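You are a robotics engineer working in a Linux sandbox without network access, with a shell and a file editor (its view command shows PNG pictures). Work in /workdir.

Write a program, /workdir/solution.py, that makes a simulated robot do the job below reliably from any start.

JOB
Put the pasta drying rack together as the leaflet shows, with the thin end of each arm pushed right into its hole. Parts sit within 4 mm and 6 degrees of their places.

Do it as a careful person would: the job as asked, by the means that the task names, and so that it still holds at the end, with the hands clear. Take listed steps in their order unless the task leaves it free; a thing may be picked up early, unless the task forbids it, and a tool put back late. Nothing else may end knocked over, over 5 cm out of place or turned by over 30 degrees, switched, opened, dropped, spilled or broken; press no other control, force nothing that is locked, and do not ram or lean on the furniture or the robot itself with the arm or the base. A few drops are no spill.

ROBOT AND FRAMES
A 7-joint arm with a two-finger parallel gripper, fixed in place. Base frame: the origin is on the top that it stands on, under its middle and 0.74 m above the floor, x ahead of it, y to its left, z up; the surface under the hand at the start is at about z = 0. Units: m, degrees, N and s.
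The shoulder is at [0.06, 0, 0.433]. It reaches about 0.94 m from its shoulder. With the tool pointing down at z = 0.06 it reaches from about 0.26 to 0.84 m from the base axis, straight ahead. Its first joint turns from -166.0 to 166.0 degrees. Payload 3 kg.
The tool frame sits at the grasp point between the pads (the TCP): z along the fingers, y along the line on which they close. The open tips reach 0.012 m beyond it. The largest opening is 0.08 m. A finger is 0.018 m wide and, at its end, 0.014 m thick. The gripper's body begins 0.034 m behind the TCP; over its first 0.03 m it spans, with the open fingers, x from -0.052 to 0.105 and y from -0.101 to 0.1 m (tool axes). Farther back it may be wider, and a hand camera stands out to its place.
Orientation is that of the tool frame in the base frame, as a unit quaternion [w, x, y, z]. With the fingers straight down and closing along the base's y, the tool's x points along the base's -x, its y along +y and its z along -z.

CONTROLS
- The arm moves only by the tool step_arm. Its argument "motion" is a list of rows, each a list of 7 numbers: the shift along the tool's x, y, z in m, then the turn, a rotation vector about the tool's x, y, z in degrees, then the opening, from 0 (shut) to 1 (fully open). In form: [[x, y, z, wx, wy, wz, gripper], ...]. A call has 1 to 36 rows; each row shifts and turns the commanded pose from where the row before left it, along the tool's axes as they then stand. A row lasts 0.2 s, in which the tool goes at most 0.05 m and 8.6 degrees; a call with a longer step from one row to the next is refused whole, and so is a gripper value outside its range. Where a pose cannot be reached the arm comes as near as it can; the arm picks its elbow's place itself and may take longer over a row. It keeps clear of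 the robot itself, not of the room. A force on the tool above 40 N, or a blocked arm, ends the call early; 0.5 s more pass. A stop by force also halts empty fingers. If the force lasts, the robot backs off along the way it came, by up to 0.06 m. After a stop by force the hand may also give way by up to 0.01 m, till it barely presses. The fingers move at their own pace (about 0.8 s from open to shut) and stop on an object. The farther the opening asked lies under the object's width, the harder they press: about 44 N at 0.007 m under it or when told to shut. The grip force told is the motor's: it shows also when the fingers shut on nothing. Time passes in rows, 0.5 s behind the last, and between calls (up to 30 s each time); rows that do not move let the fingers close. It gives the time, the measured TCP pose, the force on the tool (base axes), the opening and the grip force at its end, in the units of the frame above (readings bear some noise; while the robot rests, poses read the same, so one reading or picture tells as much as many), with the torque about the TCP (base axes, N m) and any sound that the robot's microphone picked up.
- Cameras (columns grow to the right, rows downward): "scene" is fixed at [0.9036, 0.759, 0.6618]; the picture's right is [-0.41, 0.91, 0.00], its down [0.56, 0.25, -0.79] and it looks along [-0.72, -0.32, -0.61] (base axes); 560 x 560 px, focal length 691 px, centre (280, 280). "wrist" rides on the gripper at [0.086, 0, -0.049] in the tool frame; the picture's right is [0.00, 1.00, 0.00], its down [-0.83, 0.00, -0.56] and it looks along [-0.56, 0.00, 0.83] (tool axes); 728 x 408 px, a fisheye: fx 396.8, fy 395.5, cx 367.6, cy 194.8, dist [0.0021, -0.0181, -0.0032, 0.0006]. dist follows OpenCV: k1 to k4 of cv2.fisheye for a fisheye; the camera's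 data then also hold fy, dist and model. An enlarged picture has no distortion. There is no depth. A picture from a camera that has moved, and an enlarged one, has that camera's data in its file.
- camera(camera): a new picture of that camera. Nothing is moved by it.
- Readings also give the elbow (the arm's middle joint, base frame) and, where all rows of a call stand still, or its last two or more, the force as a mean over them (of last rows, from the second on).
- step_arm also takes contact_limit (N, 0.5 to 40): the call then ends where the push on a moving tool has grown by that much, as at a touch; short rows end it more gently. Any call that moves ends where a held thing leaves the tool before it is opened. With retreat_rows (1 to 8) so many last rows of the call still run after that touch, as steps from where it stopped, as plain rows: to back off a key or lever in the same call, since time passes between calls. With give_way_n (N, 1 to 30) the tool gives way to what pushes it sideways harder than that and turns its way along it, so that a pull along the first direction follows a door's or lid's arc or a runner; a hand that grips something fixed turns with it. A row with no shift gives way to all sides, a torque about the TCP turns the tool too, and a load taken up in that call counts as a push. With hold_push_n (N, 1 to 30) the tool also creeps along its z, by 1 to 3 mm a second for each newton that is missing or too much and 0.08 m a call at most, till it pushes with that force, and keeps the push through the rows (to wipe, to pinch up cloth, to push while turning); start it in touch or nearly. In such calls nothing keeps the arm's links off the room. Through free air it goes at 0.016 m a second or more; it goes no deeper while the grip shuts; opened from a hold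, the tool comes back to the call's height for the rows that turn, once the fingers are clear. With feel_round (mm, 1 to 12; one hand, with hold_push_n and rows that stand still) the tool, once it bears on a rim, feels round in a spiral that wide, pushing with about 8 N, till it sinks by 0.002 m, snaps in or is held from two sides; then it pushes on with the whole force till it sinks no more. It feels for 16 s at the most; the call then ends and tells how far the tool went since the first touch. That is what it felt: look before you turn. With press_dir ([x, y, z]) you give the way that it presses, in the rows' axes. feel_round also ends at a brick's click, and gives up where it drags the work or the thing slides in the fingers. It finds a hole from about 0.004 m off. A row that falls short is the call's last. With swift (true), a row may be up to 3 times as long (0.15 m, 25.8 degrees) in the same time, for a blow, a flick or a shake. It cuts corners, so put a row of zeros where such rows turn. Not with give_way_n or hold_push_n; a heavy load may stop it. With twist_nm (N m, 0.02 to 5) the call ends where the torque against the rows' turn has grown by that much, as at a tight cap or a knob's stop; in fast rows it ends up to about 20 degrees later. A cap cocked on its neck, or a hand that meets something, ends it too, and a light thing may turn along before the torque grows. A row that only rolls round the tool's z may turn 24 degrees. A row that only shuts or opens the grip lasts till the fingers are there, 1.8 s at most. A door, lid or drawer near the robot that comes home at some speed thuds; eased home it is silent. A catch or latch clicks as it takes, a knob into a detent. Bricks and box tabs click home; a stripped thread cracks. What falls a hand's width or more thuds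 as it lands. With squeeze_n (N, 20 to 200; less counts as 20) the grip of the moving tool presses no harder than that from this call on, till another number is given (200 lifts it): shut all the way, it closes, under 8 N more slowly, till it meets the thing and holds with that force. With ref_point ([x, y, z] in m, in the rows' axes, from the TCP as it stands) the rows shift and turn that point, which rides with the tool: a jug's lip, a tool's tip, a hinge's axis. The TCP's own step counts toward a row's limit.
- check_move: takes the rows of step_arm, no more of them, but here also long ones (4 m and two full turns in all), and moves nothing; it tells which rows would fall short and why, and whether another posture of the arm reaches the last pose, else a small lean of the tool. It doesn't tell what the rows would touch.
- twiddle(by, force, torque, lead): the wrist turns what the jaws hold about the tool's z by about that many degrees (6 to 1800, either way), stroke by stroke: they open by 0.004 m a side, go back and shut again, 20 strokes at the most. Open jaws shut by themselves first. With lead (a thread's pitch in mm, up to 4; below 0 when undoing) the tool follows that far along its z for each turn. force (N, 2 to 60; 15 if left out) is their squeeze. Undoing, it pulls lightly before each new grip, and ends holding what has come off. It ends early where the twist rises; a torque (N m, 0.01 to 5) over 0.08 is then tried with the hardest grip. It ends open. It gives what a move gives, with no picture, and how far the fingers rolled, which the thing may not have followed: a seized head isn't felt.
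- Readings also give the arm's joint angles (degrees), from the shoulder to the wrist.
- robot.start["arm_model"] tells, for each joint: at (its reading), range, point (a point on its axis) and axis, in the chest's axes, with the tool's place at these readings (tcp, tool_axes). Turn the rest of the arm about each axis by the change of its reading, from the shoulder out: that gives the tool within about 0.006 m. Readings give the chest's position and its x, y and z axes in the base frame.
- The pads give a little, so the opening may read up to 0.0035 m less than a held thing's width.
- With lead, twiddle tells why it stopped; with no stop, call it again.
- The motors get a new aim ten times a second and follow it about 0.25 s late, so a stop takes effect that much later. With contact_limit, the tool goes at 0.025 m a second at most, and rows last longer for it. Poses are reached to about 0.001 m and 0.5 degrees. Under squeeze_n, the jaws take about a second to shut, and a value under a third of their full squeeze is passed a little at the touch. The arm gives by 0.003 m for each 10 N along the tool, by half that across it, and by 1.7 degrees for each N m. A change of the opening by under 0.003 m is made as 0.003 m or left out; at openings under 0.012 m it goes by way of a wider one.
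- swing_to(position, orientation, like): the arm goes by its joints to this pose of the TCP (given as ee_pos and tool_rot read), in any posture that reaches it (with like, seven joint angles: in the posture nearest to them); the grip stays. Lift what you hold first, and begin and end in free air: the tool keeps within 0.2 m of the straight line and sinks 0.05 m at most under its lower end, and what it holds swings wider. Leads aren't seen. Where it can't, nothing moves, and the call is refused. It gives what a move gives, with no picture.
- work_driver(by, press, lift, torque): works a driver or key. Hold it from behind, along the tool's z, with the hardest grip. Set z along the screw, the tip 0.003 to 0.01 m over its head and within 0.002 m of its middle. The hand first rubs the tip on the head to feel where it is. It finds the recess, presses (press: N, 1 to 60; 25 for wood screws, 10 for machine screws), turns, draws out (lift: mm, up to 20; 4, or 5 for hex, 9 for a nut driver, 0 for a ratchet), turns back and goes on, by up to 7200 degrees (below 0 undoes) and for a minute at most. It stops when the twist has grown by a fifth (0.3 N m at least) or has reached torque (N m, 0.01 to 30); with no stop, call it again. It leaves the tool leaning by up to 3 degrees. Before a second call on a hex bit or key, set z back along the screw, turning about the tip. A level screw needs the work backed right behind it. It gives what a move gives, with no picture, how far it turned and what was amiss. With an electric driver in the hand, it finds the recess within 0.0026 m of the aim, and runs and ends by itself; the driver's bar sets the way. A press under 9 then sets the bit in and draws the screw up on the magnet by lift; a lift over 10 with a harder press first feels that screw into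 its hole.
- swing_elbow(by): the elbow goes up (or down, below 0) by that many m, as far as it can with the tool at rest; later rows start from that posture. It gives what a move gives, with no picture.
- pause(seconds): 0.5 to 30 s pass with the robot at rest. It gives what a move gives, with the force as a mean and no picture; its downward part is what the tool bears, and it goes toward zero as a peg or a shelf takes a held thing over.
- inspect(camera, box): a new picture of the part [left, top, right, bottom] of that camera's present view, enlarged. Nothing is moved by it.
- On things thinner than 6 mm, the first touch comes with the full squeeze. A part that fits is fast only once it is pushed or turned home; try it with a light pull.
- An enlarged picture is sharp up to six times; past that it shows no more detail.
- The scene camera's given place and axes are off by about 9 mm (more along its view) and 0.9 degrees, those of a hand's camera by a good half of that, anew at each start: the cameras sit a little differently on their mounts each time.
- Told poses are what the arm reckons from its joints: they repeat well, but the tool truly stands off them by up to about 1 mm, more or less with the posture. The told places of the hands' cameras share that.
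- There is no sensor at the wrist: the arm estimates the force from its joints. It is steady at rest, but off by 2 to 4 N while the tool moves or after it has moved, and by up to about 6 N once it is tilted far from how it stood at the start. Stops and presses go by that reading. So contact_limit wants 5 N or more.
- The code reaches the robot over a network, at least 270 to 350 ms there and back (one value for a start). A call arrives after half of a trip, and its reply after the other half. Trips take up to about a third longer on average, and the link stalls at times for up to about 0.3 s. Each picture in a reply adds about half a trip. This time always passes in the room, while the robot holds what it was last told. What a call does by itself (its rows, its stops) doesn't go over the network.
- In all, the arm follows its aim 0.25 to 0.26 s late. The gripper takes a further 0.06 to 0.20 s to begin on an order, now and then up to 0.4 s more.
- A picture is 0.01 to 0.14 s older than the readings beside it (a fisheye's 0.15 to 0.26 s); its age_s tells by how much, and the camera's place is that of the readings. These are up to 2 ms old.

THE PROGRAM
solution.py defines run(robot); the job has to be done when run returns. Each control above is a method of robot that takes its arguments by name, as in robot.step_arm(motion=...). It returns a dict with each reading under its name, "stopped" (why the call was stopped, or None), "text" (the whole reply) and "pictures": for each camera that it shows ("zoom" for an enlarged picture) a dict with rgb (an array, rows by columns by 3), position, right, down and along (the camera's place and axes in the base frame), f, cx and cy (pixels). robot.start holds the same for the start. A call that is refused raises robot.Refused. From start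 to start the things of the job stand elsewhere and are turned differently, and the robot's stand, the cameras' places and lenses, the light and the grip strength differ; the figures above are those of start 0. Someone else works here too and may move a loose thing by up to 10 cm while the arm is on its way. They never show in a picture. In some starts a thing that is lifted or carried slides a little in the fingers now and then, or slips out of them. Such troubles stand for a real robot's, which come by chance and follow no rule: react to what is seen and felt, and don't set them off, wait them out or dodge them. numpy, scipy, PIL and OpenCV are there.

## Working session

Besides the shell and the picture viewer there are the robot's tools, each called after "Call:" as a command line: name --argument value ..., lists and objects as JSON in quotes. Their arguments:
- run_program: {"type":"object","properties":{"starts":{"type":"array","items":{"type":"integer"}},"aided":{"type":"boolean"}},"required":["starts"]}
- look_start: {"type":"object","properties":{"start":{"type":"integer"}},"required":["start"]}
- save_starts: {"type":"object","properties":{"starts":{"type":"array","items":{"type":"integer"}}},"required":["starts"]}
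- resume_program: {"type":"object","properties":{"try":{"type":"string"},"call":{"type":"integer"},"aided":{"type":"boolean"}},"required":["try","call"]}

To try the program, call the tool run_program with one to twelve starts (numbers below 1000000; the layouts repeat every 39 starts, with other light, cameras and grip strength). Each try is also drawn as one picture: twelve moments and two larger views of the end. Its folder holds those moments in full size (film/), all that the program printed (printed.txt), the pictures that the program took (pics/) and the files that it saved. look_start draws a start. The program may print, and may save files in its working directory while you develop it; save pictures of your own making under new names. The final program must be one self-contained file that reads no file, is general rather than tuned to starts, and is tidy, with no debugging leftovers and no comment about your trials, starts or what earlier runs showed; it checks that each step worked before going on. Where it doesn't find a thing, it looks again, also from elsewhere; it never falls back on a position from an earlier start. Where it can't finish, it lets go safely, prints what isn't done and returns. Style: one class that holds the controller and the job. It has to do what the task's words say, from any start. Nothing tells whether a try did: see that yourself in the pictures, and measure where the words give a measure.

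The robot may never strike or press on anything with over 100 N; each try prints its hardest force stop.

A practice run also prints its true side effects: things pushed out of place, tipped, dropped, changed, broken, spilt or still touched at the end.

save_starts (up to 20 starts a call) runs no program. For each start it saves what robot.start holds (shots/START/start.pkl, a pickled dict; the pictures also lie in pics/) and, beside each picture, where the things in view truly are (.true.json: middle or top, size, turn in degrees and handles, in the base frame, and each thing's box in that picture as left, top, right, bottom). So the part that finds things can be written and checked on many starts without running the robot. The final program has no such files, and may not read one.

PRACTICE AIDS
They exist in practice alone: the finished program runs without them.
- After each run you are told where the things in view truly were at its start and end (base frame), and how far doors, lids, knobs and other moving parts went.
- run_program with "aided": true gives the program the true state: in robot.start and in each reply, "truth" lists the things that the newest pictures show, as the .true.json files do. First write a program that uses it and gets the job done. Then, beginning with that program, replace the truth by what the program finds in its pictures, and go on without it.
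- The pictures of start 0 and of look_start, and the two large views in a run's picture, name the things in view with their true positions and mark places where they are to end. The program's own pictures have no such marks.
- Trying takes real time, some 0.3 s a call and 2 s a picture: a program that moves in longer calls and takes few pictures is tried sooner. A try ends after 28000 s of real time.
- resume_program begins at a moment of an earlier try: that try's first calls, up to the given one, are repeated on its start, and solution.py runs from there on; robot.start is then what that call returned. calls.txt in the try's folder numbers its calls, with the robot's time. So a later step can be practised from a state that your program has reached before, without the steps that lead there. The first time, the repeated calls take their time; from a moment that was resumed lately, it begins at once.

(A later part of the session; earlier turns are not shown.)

```bash
cd /workdir && cat src/c_vision.py src/d_find.py
```

```text
    # ---- Pictures ----

    @staticmethod
    def camera_pose(picture):
        return pose(np.column_stack([picture[key] for key in ('right', 'down', 'along')]), picture['position'])

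    def keep(self, picture, mounted=True):
        """Adds the camera's pose, the hand's state and a smoothed copy to a picture.

        The wrist camera's pose is derived from the tool's, so that what is seen agrees with what is commanded.
        """
        frame = self.tool @ self.wrist if mounted else self.camera_pose(picture)
        smooth = cv2.GaussianBlur(picture['rgb'].astype(np.float32), (0, 0), 0.8)
        return dict(picture, frame=frame, smooth=smooth, width=self.width, load=self.held, mounted=mounted)

    def picture(self):
        return self.keep(self.robot.camera(camera='wrist')['pictures']['wrist'])

    def zoom(self, points, border=0.008):
        """An enlarged wrist picture of the part of the view that shows these points."""
        seen = apply(np.linalg.inv(self.tool @ self.wrist @ self.mount), points)
        pixels = self.project(self.lens, seen)
        size = np.array(self.lens['rgb'].shape[1::-1])
        reach = np.ptp(np.clip(pixels, 0, size), axis=0).max() / 2 + border * self.lens['f'] / seen[:, 2].mean()
        reach = np.clip(reach, 40, size[1] / 2)
        middle = np.clip((pixels.min(0) + pixels.max(0)) / 2, reach, size - reach)
        box = np.r_[middle - reach, middle + reach].round().astype(int).tolist()
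        return self.keep(self.robot.inspect(camera='wrist', box=box)['pictures']['zoom'])

    def eye(self, picture):
        """Where the camera truly stood."""
        return picture['frame'] @ self.mount if picture['mounted'] else picture['frame']

    def hand_in(self, picture):
        return picture['frame'] @ np.linalg.inv(self.wrist)

    @staticmethod
    def project(picture, points):
        """Pixels of points given in the camera's frame."""
        flat = points[..., :2] / np.maximum(points[..., 2:], 1e-4)
        if 'dist' in picture:
            radius = np.linalg.norm(flat, axis=-1, keepdims=True) + 1e-9
            angle = np.arctan(radius)
            flat = flat * angle * np.polyval([*picture['dist'][::-1], 1], angle ** 2) / radius
        return flat * [picture['f'], picture.get('fy', picture['f'])] + [picture['cx'] - 0.5, picture['cy'] - 0.5]

    def in_sight(self, picture, points, boxes=()):
        """Which points lie in the picture with neither the hand nor one of the boxes before them."""
        eye = self.eye(picture)
        seen = apply(np.linalg.inv(eye), points)
        pixels = self.project(picture, seen)
        clear = (seen[:, 2] > 0.015) & ((pixels > 3) & (pixels < np.array(picture['rgb'].shape[1::-1]) - 4)).all(1)
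        boxes = list(boxes)
        if picture['mounted']:
            for side, (y, z, half) in itertools.product((-1, 1), FINGER_BOXES):
                frame = self.hand_in(picture) @ shift(0, side * (picture['width'] / 2 + y), z)
                boxes.append((frame, half, 0.0015))
            if picture['load']:
                kind, grip = picture['load']
                boxes += self.boxes([(kind, self.hand_in(picture) @ grip)], 0.001)
        for frame, half, padding in boxes:
            back = np.linalg.inv(frame)
            origin = apply(back, eye[:3, 3])
            rays = apply(back, points) - origin + 1e-12
            hits = (np.array([-1, 1])[:, None, None] * (np.array(half) + padding) - origin) / rays
            enter, leave = hits.min(0).max(1), hits.max(0).min(1)
            clear &= (enter > leave) | (enter > 1) | (leave < 0)
        return clear

    # ---- Measuring parts by their outlines ----

    def outline(self, picture, kind, place, fine=True):
        """Points along a part's outline in its own frame, their normals in the picture, and which are on its rim."""
        view = np.linalg.inv(self.eye(picture)) @ place
        near = fine and np.linalg.norm(view[:3, 3]) < picture['f'] / 4000
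        pieces = [apply(view, corners) for corners in SHAPES[kind] + FACES.get(kind, []) * int(near)]
        solids = set(range(len(SHAPES[kind])))
        flats = [np.float32(piece[:, :2] / np.maximum(piece[:, 2:], 0.002)) for piece in pieces]
        hulls = [cv2.convexHull(flat, returnPoints=False).ravel() for flat in flats]
        points, normals, rims = [], [], []
        for k, (piece, hull) in enumerate(zip(pieces, hulls)):
            first, along = piece[hull], piece[np.roll(hull, -1)] - piece[hull]
            lengths = np.linalg.norm(self.project(picture, first + along) - self.project(picture, first), axis=1)
            ends = np.r_[0, np.cumsum(np.minimum(lengths, 3000) + 1e-6)]
            side, share = np.divmod(np.interp(np.arange(2, ends[-1], 5), ends, np.arange(len(ends))), 1)
            side = side.astype(int)
            on = first[side] + share[:, None] * along[side]
            tangent = unit(self.project(picture, on + 1e-4 * unit(along[side])) - self.project(picture, on))
            outer = np.ones(len(on), bool)
            for other in solids - {k} if k in solids else ():
                ring = flats[other][hulls[other]]
                out = unit((np.roll(ring, -1, 0) - ring)[:, ::-1] * [1, -1])
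                outer &= (((on[:, :2] / on[:, 2:])[:, None] - ring) * out).sum(2).max(1) > 2 / picture['f']
            points.append(on[outer])
            normals.append(tangent[outer, ::-1] * [1, -1])
            rims += [k in solids] * outer.sum()
        return apply(np.linalg.inv(view), np.vstack(points)), np.vstack(normals), np.array(rims, bool)

    @staticmethod
    def edges(picture, pixels, normals, reach, on_table):
        """How far along each normal the best edge lies, in pixels, and whether there is one.

        On the pale table an arm's shadow stands out more than the arm, so there the hue counts most.
        """
        steps = np.arange(-reach - 1.5, reach + 1.6, 0.5)
        profile = 0
        for aside in (-1.5, 0, 1.5):
            spots = np.float32(pixels[:, None] + steps[:, None] * normals[:, None]
                               + aside * normals[:, None, ::-1] * [1, -1])
            profile += cv2.remap(picture['smooth'], spots[..., 0], spots[..., 1], cv2.INTER_CUBIC,
                                 borderMode=cv2.BORDER_REPLICATE) / 3
        warmth = profile[..., 0] - profile[..., 2]
        warmth *= WARMTH_WEIGHT / (profile[..., 0] + profile[..., 2] + 30) if on_table else 1.4
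        profile = np.dstack([profile, warmth])
        strength, steps = np.linalg.norm(profile[:, 2:] - profile[:, :-2], axis=2), steps[1:-1]
        left, here, right = strength[:, :-2], strength[:, 1:-1], strength[:, 2:]
        score = here * ((here >= left) & (here > right)) * np.exp(-0.5 * (steps[1:-1] / reach) ** 2)
        best = np.arange(len(pixels)), score.argmax(1)
        bend = np.minimum(left[best] - 2 * here[best] + right[best], -1e-6)
        return steps[1:-1][best[1]] + 0.25 * (left[best] - right[best]) / bend, score[best] > 4

    def fit(self, things, pictures, reach, boxes=(), calibrate=False):
        """Lays the outlines of things on the edges in the pictures.

        Each thing is (kind, guessed pose, spread), the spread being how far the guess may be
        off along and about its own axes (m, degrees). With calibrate, the wrist camera's seat
        is fitted too. Returns for each thing its pose, its support (the share of its outline
        that lies on edges) and how many points of that outline are in sight.
        """
        spreads = np.array([spread for _, _, spread in things] + [MOUNT_SPREAD], float)
        spreads[:, 3:] = np.radians(spreads[:, 3:])
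        spreads = spreads.ravel() * np.repeat([1] * len(things) + [calibrate], 6)
        moves, mount, fine = np.zeros((len(things) + 1, 6)), self.mount, reach < 0.001
        for reach in [*np.geomspace(reach, 0.0006, 2 + int(np.log2(reach / 0.0004))), 0.0004, 0.0004]:
            rows, misses, support = [], [], np.zeros((len(things), 2))
            for (k, (kind, guess, _)), picture in itertools.product(enumerate(things), pictures):
                place = guess @ nudge(moves[k])
                points, normals, on_rim = self.outline(picture, kind, place, fine)
                shown = self.in_sight(picture, apply(place, points), boxes)
                if shown.sum() < 5:
                    continue
                view = np.linalg.inv(self.eye(picture)) @ place
                points, normals, seen = points[shown], normals[shown], apply(view, points[shown])
                pixels = self.project(picture, seen)
                window = max(2.0, reach * picture['f'] / np.median(np.linalg.norm(seen, axis=1)))
                miss, found = self.edges(picture, pixels, normals, window, kind == 'arm' and guess[2, 3] < BOARD_TOP)
                support[k] += np.exp(-(2 * miss[found] / window) ** 2).sum(), on_rim[shown].sum()
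                slope = np.column_stack([((self.project(picture, seen + 1e-6 * way) - pixels) * normals).sum(1) / 1e-6
                                         for way in np.eye(3)])
                own = slope @ view[:3, :3]
                row = np.zeros((len(miss), len(moves), 6))
                row[:, k] = np.c_[own, np.cross(points, own)]
                row[:, -1] = -np.c_[slope, np.cross(seen, slope)] * picture['mounted']
                rows.append(row[found].reshape(-1, len(spreads)) * spreads / (window / 4))
                misses.append(miss[found] / (window / 4))
            if not rows:
                break
            rows, misses = np.vstack(rows), np.concatenate(misses)
            so_far, step = moves.ravel() / np.maximum(spreads, 1e-12), np.zeros(len(spreads))
            for softness in (4, 2, 1, 1, 1, 1):
                weighted = rows.T * 0.15 / (1 + ((rows @ step - misses) / softness) ** 2)
                step = np.linalg.solve(weighted @ rows + np.eye(len(step)), weighted @ misses - so_far)
            moves += (step * spreads).reshape(-1, 6)
            self.mount = mount @ nudge(moves[-1])
        return [(guess @ nudge(move), hits / max(count, 30), max(count, 30))
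                for (_, guess, _), move, (hits, count) in zip(things, moves, support)]

    # ---- Finding things by their colours ----

    def along_sight(self, picture, points, height):
        """The points slid along their lines of sight to that height."""
        eye = self.eye(picture)[:3, 3]
        return eye + (points - eye) * (eye[2] - height) / (eye[2] - points[..., 2:])

    @staticmethod
    def materials(picture, colours):
        """How much each of some colours from a picture looks like table, board, pale and dark wood and cloth."""
        sample = np.log(picture['smooth'][::4, ::4].reshape(-1, 3) + 2)
        low, high = np.percentile(sample[:, 1], [55, 85])
        white = np.median(sample[(sample[:, 1] >= low) & (sample[:, 1] <= high)], axis=0)
        red, green, blue = (np.log(colours + 2) - white).transpose(2, 0, 1)
        warmth = red - blue
        wood = ramp(warmth, 0.15, 0.3) * ramp(green - blue, 0.08, 0.16) * ramp(red - green, -0.1, 0)
        pale = ramp(green + 4 * (2 * green - red - blue), -0.6, -0.2)
        table = ramp(np.abs(warmth), 0.2, 0.1) * ramp(green, -0.6, -0.35)
        board = ramp(warmth, -0.06, -0.14) * ramp(green, -1.5, -1.1) * ramp(green - blue, 0.1, 0)
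        cloth = ramp(green - red, 0.1, 0.2) * ramp(green - blue, 0.05, 0.15)
        return np.float32(np.dstack([table, board, wood * pale, wood * (1 - pale), cloth]))

    def board_on_table(self, picture):
        """The picture in greys, with the table light, the board dark and all else halfway."""
        greys = cv2.GaussianBlur(self.materials(picture, picture['smooth']) @ np.float32([100, -100, 0, 0, 0]),
                                 (0, 0), 1.5)
        return dict(picture, smooth=np.dstack([greys] * 3))

    def chart(self, picture, frame, reach, cell, boxes=()):
        """Maps of the materials that show on a square of a level plane."""
        side = np.arange(-round(reach / cell), round(reach / cell) + 1) * cell
        points = apply(frame, np.dstack([*np.meshgrid(side, side), np.zeros((len(side),) * 2)]))
        pixels = np.float32(self.project(picture, apply(np.linalg.inv(self.eye(picture)), points)))
        shown = self.in_sight(picture, self.along_sight(picture, points.reshape(-1, 3), 0), boxes)
        colours = cv2.remap(picture['smooth'], pixels[..., 0], pixels[..., 1], cv2.INTER_LINEAR)
        return self.materials(picture, colours) * shown.reshape(len(side), -1, 1)

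    @staticmethod
    def search(maps, cell, pattern, angles):
        """How well a pattern matches the maps at each cell, and at which angle it does best."""
        reach = max(np.hypot(*np.abs(np.reshape(box, (2, 2))).max(1)) for box, _ in pattern)
        x, y = np.meshgrid(*[np.arange(-int(reach / cell) - 1, int(reach / cell) + 2) * cell] * 2)
        best, best_angle = np.full(maps.shape[:2], -np.inf), np.zeros(maps.shape[:2])
        for angle in angles:
            c, s = np.cos(np.radians(angle)), np.sin(np.radians(angle))
            u, v, kernel = c * x + s * y, c * y - s * x, 0
            for (left, right, near, far), weights in pattern:
                inside = ramp(np.minimum(np.minimum(u - left, right - u), np.minimum(v - near, far - v)),
                              -cell / 2, cell / 2)
                kernel += np.float32(inside[..., None] / inside.sum() * weights)
            score = sum(cv2.filter2D(maps[..., k], -1, kernel[..., k], borderType=cv2.BORDER_CONSTANT)
                        for k in range(4) if kernel[..., k].any())
            best_angle[score > best], best = angle, np.maximum(score, best)
        return best, best_angle

    def matches(self, kind, picture, frame, reach, boxes=()):
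        """Where round a frame a thing's pattern matches, best first. The poses' x runs along the pattern's."""
        height, cell, angles = SEARCHES[kind]
        frame = frame @ shift(Z * height)
        score, angle = self.search(self.chart(picture, frame, reach, cell, boxes), cell, PATTERNS[kind], angles)
        rows, columns = np.nonzero((score >= cv2.dilate(score, np.ones((5, 5)))) & (score > 0.5))
        middle = len(score) // 2
        return [frame @ shift((c - middle) * cell, (r - middle) * cell, 0) @ turn(Z, angle[r, c])
                for r, c in sorted(zip(rows, columns), key=lambda spot: -score[spot])]

    def floors(self, point):
        """The heights of what a part may be resting on at a point, the likeliest first."""
        x, y, _ = apply(np.linalg.inv(self.board), point)
        on_foot = 'foot' in self.parts and np.abs(
            apply(np.linalg.inv(self.parts['foot']), point)[:2]).max() < FOOT_HALF + 0.015
        outside = max(abs(x) - BOARD_HALF[0], abs(y) - BOARD_HALF[1])
        options = [(BOARD_TOP + FOOT_HEIGHT, on_foot), (RAIL_TOP, 0.12 < abs(x) < 0.31 and -0.15 < y < 0.06),
                   (BOARD_TOP, outside < 0.015), (0, outside > -0.015)]
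        return [height for height, possible in options if possible]

    def lays(self, picture, match, radius, half):
        """How a bar may lie whose pattern matched there, as middle and direction.

        Either it is level, or one end is down and the other just so high that it clears what is under it.
        """
        middle, along = match[:3, 3], match[:3, 0]
        lays = [(self.along_sight(picture, middle, floor + radius), along) for floor in self.floors(middle)]
        spots = np.linspace(-half, half, 30)
        lays = [(at, way) for at, way in lays if self.room((at + spots[:, None] * way).T[None], radius, self.rails()) > -0.004]
        pale = self.chart(picture, match, 0.16, 0.002)[80, :, 2] > 0.3
        run = np.flatnonzero(np.cumsum(~pale) == np.sum(~pale[:81]))
        ends = middle + 0.002 * (run[[0, -1], None] - 79.5) * along
        props = [(self.board, (*BOARD_HALF, BOARD_TOP), 0)] + self.rails() + self.boxes(
            [(kind, place) for kind, place in self.things()
             if kind == 'foot' or np.linalg.norm((middle_of(kind, place) - middle)[:2]) > 0.02])
        for low, high in (ends, ends[::-1]) if len(run) > 30 else ():
            for floor in self.floors(low):
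                start = self.along_sight(picture, low, floor + radius)
                ways = unit(self.along_sight(picture, high, start[2] + np.arange(0, 0.12, 0.003)[:, None]) - start)
                first = np.argmax(self.room(start[:, None] + ways[..., None] * (spots + half), radius, props) > -0.002)
                lays += [(start + half * ways[first], ways[first])] * int(first > 0)
        return lays

    def guesses(self, kind, picture, match):
        """The poses that a thing may have whose pattern matched there."""
        middle, along = match[:3, 3], match[:3, 0]
        if kind in ('board', 'foot'):
            return [axes(middle * [1, 1, 0] + Z * BOARD_TOP * (kind == 'foot'), along, Z)]
        if kind == 'head':
            return [axes(self.along_sight(picture, middle, floor + 0.028) - 0.028 * Z, along, Z) @ turn(Z, yaw)
                    for floor in self.floors(middle) for yaw in (0, 15, 30)]
        if kind == 'post':
            return [axes(at, Z, way) for at, way in self.lays(picture, match, POST_HALF, POST_REACH)]
        return [axes(at, Z, sign * way) @ shift(Z * ARM_LENGTH / 2)
                for at, way in self.lays(picture, match, ARM_RADIUS, ARM_LENGTH / 2) for sign in (1, -1)]

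    def best_fit(self, kind, guesses, pictures, reach, spread, boxes=()):
        """Of the fits from several guesses, the likeliest first, the one that explains most, and its support."""
        fits = [self.fit([(kind, guess, spread)], pictures, reach, boxes)[0] for guess in guesses]
        merits = [(support - 0.35 - 0.002 * rank) * count for rank, (_, support, count) in enumerate(fits)]
        return fits[np.argmax(merits)][:2] if fits else (None, 0)

    def fit_lying(self, kind, guesses, pictures, reach, boxes=()):
        """The best fit of a loose part: flat on what is known to be under it, unless it clearly lies otherwise."""
        if kind not in ('post', 'arm'):
            return self.best_fit(kind, guesses, pictures, reach, SPREADS[kind], boxes)
        flat = self.best_fit(kind, [guess for guess in guesses if abs(guess[2, 2]) < 0.02], pictures, reach,
                             SPREADS[kind], boxes)
        free = flat if flat[1] > 0.75 else self.best_fit(kind, guesses, pictures, reach, SPREADS['aslant'], boxes)
        if free[1] < flat[1] + 0.08:
            return flat
        height, tilt = middle_of(kind, free[0])[2], abs(free[0][2, 2]) * ARM_LENGTH / 2
        differs = flat[0] is None or abs(height - middle_of(kind, flat[0])[2]) + tilt > 0.007
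        return free if differs and height - tilt > 0.001 else flat

    def spot(self, kind, pictures, count=1):
        """Finds up to so many more parts of a kind."""
        found = []
        for picture in pictures:
            known = [(k, place) for k, place in self.things() if kind != 'foot' and (k != 'foot' or kind == 'head')]
            masks = self.boxes(known + [(kind, place) for place in found], 0.002)
            masks.append((self.board @ LEAFLET_BOX[0], LEAFLET_BOX[1], -0.01))
            matches = [match for match in self.matches(kind, picture, self.board @ shift(0, -0.1, 0), 0.6, masks)
                       if TABLE_Y[0] < apply(np.linalg.inv(self.board), match[:3, 3])[1] < TABLE_Y[1]]
            for match in matches[:count + 3]:
                place, support = self.fit_lying(kind, self.guesses(kind, picture, match), pictures, 0.006,
                                                self.boxes(known))
                others = [middle_of(k, other) for k, other in known + [(kind, place) for place in found] if k == kind]
                if (support > 0.5 and not self.is_phantom(kind, place)
                        and all(np.linalg.norm(middle_of(kind, place) - other) > 0.006 for other in others)):
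                    found.append(place)
                if len(found) == count:
                    return found
        return found

    def view(self, target, distance, facing, spread=180, lean=0):
        """Moves so that the wrist camera sees a point from that distance, if it can.

        The camera's side of the hand points toward `facing`, give or take `spread`, and
        the line of sight leans that way by about `lean`.
        """
        sight = self.wrist[:3, 3] + distance * turn(Y, -SIGHT)[:3, 2]
        poses, costs = [], []
        for yaw, pitch, bank in itertools.product(range(-150, 181, 30), (0, -15, 12), (0, -15, 15, -30, 30)):
            if abs(yaw) <= spread or (spread == 0 and yaw == 180):
                down = turn(Z, facing + yaw) @ turn(X, 180)
                poses.append([shift(target) @ down @ turn(X, bank) @ turn(Y, SIGHT + lean + pitch) @ shift(-sight)])
                costs.append(abs(pitch) / 20 + abs(bank) / 25 + (abs(yaw) / 120 if 0 < spread < 180 else 0))
        return self.go(poses, costs, least=0.02) is not None
```

```bash
cd /workdir && cat src/e_stock.py src/f_hands.py
```

```text
    # ---- Taking stock ----

    def find_board(self):
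        """Finds the board roughly, from the scene camera or else by looking round with the hand."""
        for bearing in (None, None, 0, 50, -50, 100, -100):
            if bearing is None:
                picture = self.keep(self.robot.camera(camera='scene')['pictures']['scene'], mounted=False)
            elif self.view(apply(turn(Z, bearing), 0.5 * X), 0.55, bearing, 0):
                picture = self.picture()
            for match in self.matches('board', picture, np.eye(4), 1.0)[:1]:
                self.board = self.guesses('board', picture, match)[0]
                return
        raise RuntimeError('The board with the parts is nowhere to be seen.')

    def outlooks(self):
        """Pictures of the board and the table round it, from one side after another."""
        for x, y, distance, facing, leeway in OUTLOOKS:
            if self.view(apply(self.board, (x, y, 0.02)), distance, heading(self.board[:3, 0]) + facing, leeway):
                yield self.picture()

    def map_table(self, pictures):
        """Notes where the table is bare, and puts boxes round the cloth as round a steep heap."""
        maps = np.max([self.chart(picture, self.board, 0.5, 0.01) for picture in pictures], axis=0)
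        self.bare = maps[..., 0]
        cloth = np.uint8(maps[..., 4] > np.maximum(self.bare, 0.5))
        depth = 0.01 * cv2.distanceTransform(cv2.morphologyEx(cloth, cv2.MORPH_CLOSE, np.ones((5, 5))), cv2.DIST_L2, 3)
        if depth.max() > 0.07:
            self.cloth = []
            for inset, height in ((0.015, 0.015), (0.04, 0.05), (0.065, 0.09)):
                middle, size, angle = cv2.minAreaRect(np.float32(np.argwhere(depth > inset)[:, ::-1] * 0.01 - 0.5))
                self.cloth.append((shift(middle, 0) @ turn(Z, angle), (size[0] / 2, size[1] / 2, height), 0.015))

    def calibrate(self, pictures, things, reach):
        """Fits the board, some parts and the wrist camera's seat to the same pictures."""
        things = [('board', self.board)] + things
        fits = self.fit([(kind, place, SPREADS[kind]) for kind, place in things], pictures, reach, calibrate=True)
        self.board = fits[0][0]
        if fits[0][1] < 0.45:
            self.board, self.mount = None, np.eye(4)
            raise RuntimeError("The board isn't where it seemed to be.")

    def missing(self):
        """How many of each kind are not accounted for."""
        kinds = [kind for kind, _ in self.things() + ([self.held] if self.held else [])]
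        return {kind: count - kinds.count(kind) for kind, count in KIT.items() if kinds.count(kind) < count}

    def take_stock(self):
        """Finds all parts, first where they were, looking from more and more sides while one is missing."""
        fresh = self.board is None
        if fresh:
            self.find_board()
        if not self.held:
            self.set_opening(FULL_OPENING)
        outlooks = self.outlooks()
        pictures = list(itertools.islice(outlooks, 3))
        if fresh and pictures:
            for match in self.matches('board', pictures[0], self.board, 0.45)[:1]:
                self.board = self.guesses('board', pictures[0], match)[0]
            self.calibrate([self.board_on_table(picture) for picture in pictures], [], 0.025)
            self.calibrate(pictures, [], 0.004)
        while not self.place_foot(pictures[:4]):
            further = next(outlooks, None)
            if further is None:
                raise RuntimeError("The foot can't be found.")
            pictures.insert(0, further)
        trusted = self.source is None or self.check_rack()
        for kind, place in self.things():
            if self.is_loose(kind, place):
                seen, support = self.fit_lying(kind, [place], pictures[:4], 0.003, self.others(place))
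                self.move_part(kind, place, seen if support > 0.5 and not self.is_phantom(kind, seen) else None)
        while True:
            for kind, count in self.missing().items():
                for place in self.spot(kind, pictures[:4], count):
                    self.move_part(kind, None, place)
            further = next(outlooks, None) if self.missing() else None
            if further is None:
                break
            pictures.insert(0, further)
        if fresh:
            self.calibrate(pictures[:4], self.things(), 0.003)
        self.map_table(pictures)
        self.stale = not trusted

    def is_phantom(self, kind, place):
        """Whether close looks have twice failed to show a part that seemed to lie there."""
        return sum(np.linalg.norm(middle_of(kind, place) - miss) < 0.015 for miss in self.not_seen) > 1

    def is_loose(self, kind, place):
        return any(place is arm for arm in self.loose_arms) if kind == 'arm' else kind not in self.fixed | {'foot'}

    def others(self, place):
        """The boxes of the parts that may hide the one at that place."""
        return self.boxes([(kind, other) for kind, other in self.things() if other is not place and kind != 'foot'])

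    def place_foot(self, pictures):
        """Finds the foot; what is fixed to it goes with it. Returns whether it was seen."""
        for found in self.spot('foot', pictures):
            turned = heading((np.linalg.inv(self.parts.get('foot', found)) @ found)[:3, 0])
            self.parts['foot'] = found @ turn(Z, -90 * round(turned / 90))
            self.parts.update({kind: self.home(kind) for kind in self.fixed})
            return True
        return False

    def measure_head(self, picture, hole=None):
        """The head's pose on the post, which has some play, and how well it fits the picture.

        A picture of one hole's face doesn't tell the head's height, and there it may be pushed far along that hole.
        """
        home = self.home('head')
        head = self.parts['head'] if 'head' in self.fixed else home
        grid = [np.array([x, y, 0]) for x, y in itertools.product((0, 1, -1), repeat=2)]
        if hole is None:
            head, offsets = shift(Z * (home[2, 3] - head[2, 3])) @ head, [0.004 * way for way in grid]
        else:
            offsets = [0.003 * k * turn(Z, 45 * hole)[:3, 0] for k in sorted(range(-4, 5), key=abs)]
        masks = self.boxes([('arm', self.seat(filled) @ shift(-PIN * Z)) for filled in self.filled])
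        for reach in (0.002, 0.0006, 0.0006):
            spread = (0.003, 0.003, 0.0007 if hole is None and reach < 0.001 else 0.0001, 0.1, 0.1, 2)
            head, support = self.best_fit('head', [head @ shift(way) for way in offsets], [picture], reach, spread, masks)
            top, offsets = apply(head, Z * HEAD_HEIGHT), [0.0012 * way for way in grid]
            head = axes(top, head[:3, 0], top - self.post_pivot()) @ shift(-Z * HEAD_HEIGHT)
        return head, support

    def measure_post(self, picture):
        return self.best_fit('post', [self.home('post')], [picture], 0.003, (0.002, 0.002, 0.0005, 0.5, 0.5, 1))

    def post_pivot(self):
        return apply(self.parts['foot'], Z * (FOOT_HEIGHT - TENON / 2))

    def shoulder_gap(self, picture, hole):
        """How far an arm's shoulder stands off the head: the first edge on the way in that is too sharp for a shadow."""
        outs, angles = np.arange(0.016, -0.0005, -0.0001), np.radians(np.arange(-70, 71, 2))
        skin = apply(self.seat(hole, 0), np.dstack(np.broadcast_arrays(
            ARM_RADIUS * np.cos(angles), ARM_RADIUS * np.sin(angles), -PIN - outs[:, None])))
        pixels = np.float32(self.project(picture, apply(np.linalg.inv(self.eye(picture)), skin)))
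        shade = np.log(5 + cv2.remap(picture['smooth'], pixels[..., 0], pixels[..., 1], cv2.INTER_LINEAR))
        shown = self.in_sight(picture, skin.reshape(-1, 3), self.boxes([('head', self.parts['head'])], 0.0004))
        shown = shown.reshape(len(outs), -1)
        bend = (np.abs(shade[8:] - 2 * shade[4:-4] + shade[:-8]).mean(2) * shown[8:] * shown[:-8]).mean(1)
        return outs[8 + np.argmax(bend > 0.19)] if bend.max() > 0.19 else 0.0

    def measure_arm(self, picture, hole):
        """How far the arm of a hole stands out of it and points aside, and how well that fits the picture."""
        out, masks = self.shoulder_gap(picture, hole), self.boxes([('head', self.parts['head'])], 0.0005)
        straight = self.seat(hole, -SAG * out, out)
        arm, support = self.best_fit('arm', [straight @ swivel(yaw) for yaw in (0, 2, -2, 4, -4)], [picture], 0.002,
                                     SPREADS['in hole'], masks)
        arm = self.fit([('arm', arm, SPREADS['in hole'])], [picture], 0.0006, masks)[0][0]
        aside = middle_of('arm', np.linalg.inv(straight) @ arm)[1]
        return (out, np.degrees(2 * aside / (ARM_LENGTH - PIN))), support

    def check_rack(self):
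        """Looks at what stands on the foot, and from further sides while less is seen than should be there.

        Returns whether the look can be trusted; a held arm may hide what seems to be gone.
        """
        top = apply(self.home('head'), Z * HOLE_HEIGHT)
        fixed, seating = set(), {}
        for leeway in (180, 60, 60):
            moved = self.view(top, 0.2, heading(self.tool[:3, 0]) + 120, leeway, 0 if 'head' in self.fixed else 20)
            if not moved and leeway == 180:
                if self.held:
                    return False
                raise RuntimeError("The rack can't be looked at.")
            picture = self.zoom(top + 0.06 * np.array([X, -X, Y, -Y, 0.2 * Z, -Z]))
            head, support = self.measure_head(picture)
            if support > HEAD_SEEN:
                fixed, self.parts['head'] = {'post', 'head'}, head
                for hole in range(8):
                    seen, support = self.measure_arm(picture, hole)
                    if support > 0.6:
                        seating[hole] = seen
            elif self.measure_post(picture)[1] > 0.8:
                fixed.add('post')
            if fixed >= self.fixed and set(seating) >= self.filled:
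                break
        else:
            if self.held:
                return False
        self.fixed, self.filled, self.seating = fixed, set(seating), seating
        if fixed:
            self.parts['post'] = self.home('post')
        return True

    # ---- Picking up and laying down ----

    @staticmethod
    def grips(kind, any_way=False):
        """Ways to take a part, as (tool's pose above it, tool's pose on it, cost) in the part's frame.

        The wrist camera faces the end that goes in. With any_way, an arm may be taken
        as it can only be laid elsewhere.
        """
        def shallow(pitch):
            """How far short of an arm's axis the tool stays so that the fingertips just clear what it lies on."""
            return 0.012 + (0.009 * np.sin(np.radians(abs(pitch))) - 0.0043) / np.cos(np.radians(pitch))

        if kind == 'head':
            holds = [(turn(Z, 45 * k) @ shift(Z * (HEAD_HEIGHT - 0.016)) @ turn(X, 180), pitch, 0, abs(pitch) / 15)
                     for k in range(8) for pitch in (0, 12, -12, 24, -24)]
        elif kind == 'post':
            holds = [(axes(-end * back * Z, end * Z, -X) @ turn(X, roll), pitch, short,
                      abs(roll) / 10 + abs(back - 0.021) * 30 + abs(pitch - 24) / 20 + short * 50)
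                     for end, back, roll, pitch, short in itertools.product(
                         (1, -1), (0.021, 0.006, 0.036), (0, 4, -4, 8, -8), (24, 14), (0.003, 0.006))]
        elif any_way:
            holds = [(axes(-back * Z, end * Z, -X) @ turn(X, roll), pitch, shallow(pitch),
                      abs(roll) / 20 + abs(back - 0.085) * 10 + abs(pitch - 10) / 40)
                     for end, back, roll, pitch in itertools.product(
                         (1, -1), (0.085, 0.066, 0.106, 0.024, 0.156), (0, 12, -12, 24, -24), (10, -8, 28, 44, 60))]
        else:
            holds = [(axes(-back * Z, Z, -X) @ turn(X, roll), pitch, short,
                      abs(roll) / 25 + (0.066 - back) * 40 + abs(pitch - 18) / 30 + short * 100)
                     for back, roll, pitch in itertools.product((0.066, 0.045), (0, 10, -10, 20, -20), (18, 4, 30, -10))
                     for short in (0.003, 0.006, shallow(pitch))]
        rise = 0.07 if kind == 'head' else 0.055
        return [(frame @ shift(-rise * Z) @ turn(Y, pitch) @ shift(-short * Z),
                 frame @ turn(Y, pitch) @ shift(-short * Z), cost) for frame, pitch, short, cost in holds]

    def move_part(self, kind, old, new):
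        """Notes that a loose part lies at another place; None stands for the hand."""
        if kind == 'arm':
            self.loose_arms = [arm for arm in self.loose_arms if arm is not old] + [new] * (new is not None)
        elif new is None:
            del self.parts[kind]
        else:
            self.parts[kind] = new

    def look_closely(self, kind, place, in_hole):
        """Where a part lies that the hand hovers over. An arm may have rolled, or lie the other way round."""
        pictures, boxes, guesses = [self.picture()], self.others(place), [place]
        lying_arm = kind == 'arm' and not in_hole
        if lying_arm:
            guesses += [place @ shift(0, side * 0.005 * k, 0) for k in range(1, 6) for side in (1, -1)]
            guesses += self.guesses(kind, pictures[0], axes(middle_of(kind, place), place[:3, 2], Z))[::2]
        elif in_hole:
            guesses += [place @ swivel(yaw) for yaw in (2, -2, 4, -4)]
        seen, support = self.fit_lying(kind, guesses, pictures, 0.004, boxes)
        if lying_arm and support > 0.4:
            ways = seen, seen @ shift(-ARM_LENGTH * Z) @ turn(X, 180)
            guesses = [way @ shift(0.005 * k * Z) for k in sorted(range(-5, 6), key=abs) for way in ways]
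            seen, support = self.fit_lying(kind, guesses, pictures, 0.003, boxes)
        if support < 0.5:
            self.not_seen.append(middle_of(kind, place))
            raise RuntimeError(f"The {kind} isn't where it was.")
        self.move_part(kind, place, seen)
        return seen

    def take_hold(self, kind, place, grips, in_hole=False):
        """Grips a loose part, unless a close look shows that it lies otherwise. Returns whether it could get there."""
        costs = [cost + 4 * sum(np.abs((place @ on - failed) * [1, 1, 1, 8]).max() < 0.1 for failed in self.failed_grips)
                 for _, on, cost in grips]
        for opening in (OPENINGS[kind], WIDTHS[kind] + 0.006):
            number = self.go([[place @ above, place @ on] for above, on, _ in grips], costs,
                             opening=opening, travel=opening)
            if number is not None:
                break
        else:
            return False
        above, on, _ = grips[number]
        seen = self.look_closely(kind, place, in_hole)
        distance, angle = gap(seen @ on, place @ on)
        if distance > 0.005 or angle > 6:
            return True
        self.failed_grips.append(seen @ on)
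        self.glide(seen @ above)
        self.touch(seen @ on)
        if gap(self.tool, seen @ on)[0] > 0.003:
            self.glide(seen @ above)
            raise RuntimeError(f'Something is in the way to the {kind}.')
        self.set_opening(0)
        if not -0.004 < self.width - WIDTHS[kind] < 0.002:
            self.set_opening(opening)
            self.glide(seen @ above)
            raise RuntimeError(f"The {kind} isn't between the fingers as it should be.")
        self.failed_grips.pop()
        self.move_part(kind, seen, None)
        self.held = kind, self.squared(kind, np.linalg.inv(self.tool) @ seen)
        self.source, self.way_out, self.misfits = self.tool @ self.held[1], seen @ above, 0
        return True

    def pick(self, kind, place, grips):
        """Goes to a loose part and picks it up. Returns whether it could get there."""
        reached = self.take_hold(kind, place, grips)
        if self.held:
            lifted = shift(0.008 * Z) @ self.aim
            self.run_rows([lifted] + between(lifted, self.way_out, 0.015, 4))
        return reached

    @staticmethod
    def squared(kind, grip):
        """A part's pose in the tool frame once the pads have centred it and turned it flat."""
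        middle, along = grip[:3, 3] * [1, 0, 1], grip[:3, 2] * [1, 0, 1]
        if kind == 'head':
            return axes(middle, X, along)
        return axes(middle, -Z, along * np.sign(along[0]) if kind == 'post' else along)

    def measure_load(self, picture):
        """Notes how the held part now sits in the fingers. Returns whether that could be seen."""
        (kind, grip), hand = self.held, self.hand_in(picture)
        pivot = {'arm': (0.005, 0.0007, 0.003, 0.4, 5, 0), 'post': (0.003, 0.002, 0, 1, 3, 0.3),
                 'head': (0.003, 0.001, 0.002, 0.4, 3, 0.5)}[kind]
        swings = [turn(Y, angle) for angle in sorted(range(-36, 37, 4), key=abs)]
        slides = [np.eye(4)] + [shift(size * way) for size in (0.004, -0.004, 0.009, -0.009) for way in (X, Z)]
        for slips in (slides[:1], swings + slides, slides, swings):
            seen, support = self.best_fit(kind, [hand @ slip @ grip for slip in slips], [dict(picture, load=None)],
                                          0.002, pivot)
            if support > 0.85:
                break
            grip = np.linalg.inv(hand) @ seen if len(slips) > 1 else grip
        if support < 0.55:
            return False
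        for _ in range(3 if kind == 'arm' else 1):
            seen = self.fit([(kind, seen, pivot)], [dict(picture, load=None)], 0.0006)[0][0]
        self.held = picture['load'] = kind, np.linalg.inv(hand) @ seen
        return True

    def check_load(self, picture):
        if not self.measure_load(picture):
            raise RuntimeError(f"It isn't clear how the {self.held[0]} sits in the fingers.")

    def carrying(self, place):
        """The tool's pose that brings the held part to that place."""
        return place @ np.linalg.inv(self.held[1])

    def let_go(self, away):
        """Opens the fingers and draws them back to that pose."""
        kind, self.held = self.held[0], None
        self.set_opening(OPENINGS[kind])
        self.glide(away, 0.015)

    def free_spots(self):
        """Places on the bare table from which an arm can go into the rack however full that is, with their costs.

        A place costs more the more of the others it takes up.
        """
        def line(arm):
            return apply(np.linalg.inv(self.board) @ arm, np.linspace(0 * Z, -ARM_LENGTH * Z, 9))[:, :2]

        def crowds(arm, lines):
            return cdist(np.reshape(lines, (-1, 2)), line(arm)).reshape(-1, 9 * 9).min(1) < 0.044

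        bare = cv2.erode(self.bare, np.ones((5, 5))) > 0.5
        taken, spots = [line(arm) for arm in self.loose_arms], []
        for x, y, way in itertools.product(np.arange(-8, 9) * 0.045, np.arange(4) * 0.045 - 0.34, range(0, 360, 45)):
            spot = self.board @ shift(x, y, ARM_RADIUS) @ turn(Z, way) @ axes(X * ARM_LENGTH / 2, Z, X)
            column, row = np.round(line(spot) / 0.01 + 50).astype(int).T
            if row.min() > 13 and bare[row, column].all() and not crowds(spot, taken).any():
                spots.append(spot)
        grips = [grip for grip in self.grips('arm') if grip[1][1, 1] ** 2 > 0.999 and grip[1][0, 3] > 0.007][:4]
        hole_costs = np.array(list(self.hole_costs(grips).values()))
        usable = []
        for spot, (numbers, costs, barred) in zip(spots, self.ways_to_take(spots, grips)):
            costs = (costs + hole_costs[:, numbers])[:, ~barred.any(1)].min(1, initial=RELAY_COST)
            if costs.min() < RELAY_COST:
                usable.append((spot, costs.mean()))
        usable = sorted(usable, key=lambda option: option[1])[:40]
        lines = [line(spot) for spot, _ in usable]
        return [(spot, cost + 6 * crowds(spot, lines).mean()) for spot, cost in usable]

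    def set_aside(self):
        """Lays the held part down: an arm on the bare table, anything else where it came from."""
        kind = self.held[0]
        spots = self.free_spots() if kind not in ('post', 'head') and 'head' in self.fixed else []
        options = [(spot @ turn(Z, roll), cost + abs(roll) / 12) for spot, cost in spots for roll in (0, 12, -12)]
        options.append((self.source, 2 * RELAY_COST))
        strokes = [[shift(rise * Z) @ self.carrying(spot) for rise in (0.05, 0.008)] for spot, _ in options]
        number = None if kind == 'hanging arm' else self.go(
            strokes, [cost for _, cost in options], opening=OPENINGS[kind], least=-0.001)
        if number is None:
            self.shed(spots)
            return
        self.measure_load(self.picture())
        spot = options[number][0]
        self.glide(shift(0.02 * Z) @ self.carrying(spot))
        self.touch(shift(-0.001 * Z) @ self.carrying(spot))
        self.glide(shift(0.008 * abs(self.aim[2, 1]) * Z) @ self.aim)
        self.let_go(shift(0.05 * Z) @ self.carrying(spot))
        level = (spot[:3, 0], Z) if kind == 'head' else (Z, spot[:3, 2])
        self.move_part(kind, None, axes(spot[:3, 3], *level))

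    def shed(self, spots):
        """Lowers an arm aslant, however it hangs in the fingers, till the table has turned it flat, and lets go."""
        high, low, flat = (axes(height * X - 0.02 * Z, Z, -X) @ turn(Y, pitch)
                           for height, pitch in ((0.19, -35), (0.06, -35), (0.012, 5)))
        way = [high] + between(high, low, 0.0047, 2) + between(low, flat, 0.005, 2)
        number = self.go([spot @ way[::4] for spot, _ in spots], [cost for _, cost in spots], opening=OPENINGS['arm'])
        if number is None:
            raise RuntimeError(f'There is no room to lay the {self.held[0]} down.')
        spot = spots[number][0]
        self.run_rows(spot @ way, contact_limit=10)
        self.let_go(spot @ (low if self.aim[2, 3] < 0.06 else high))
        self.stale = True
```

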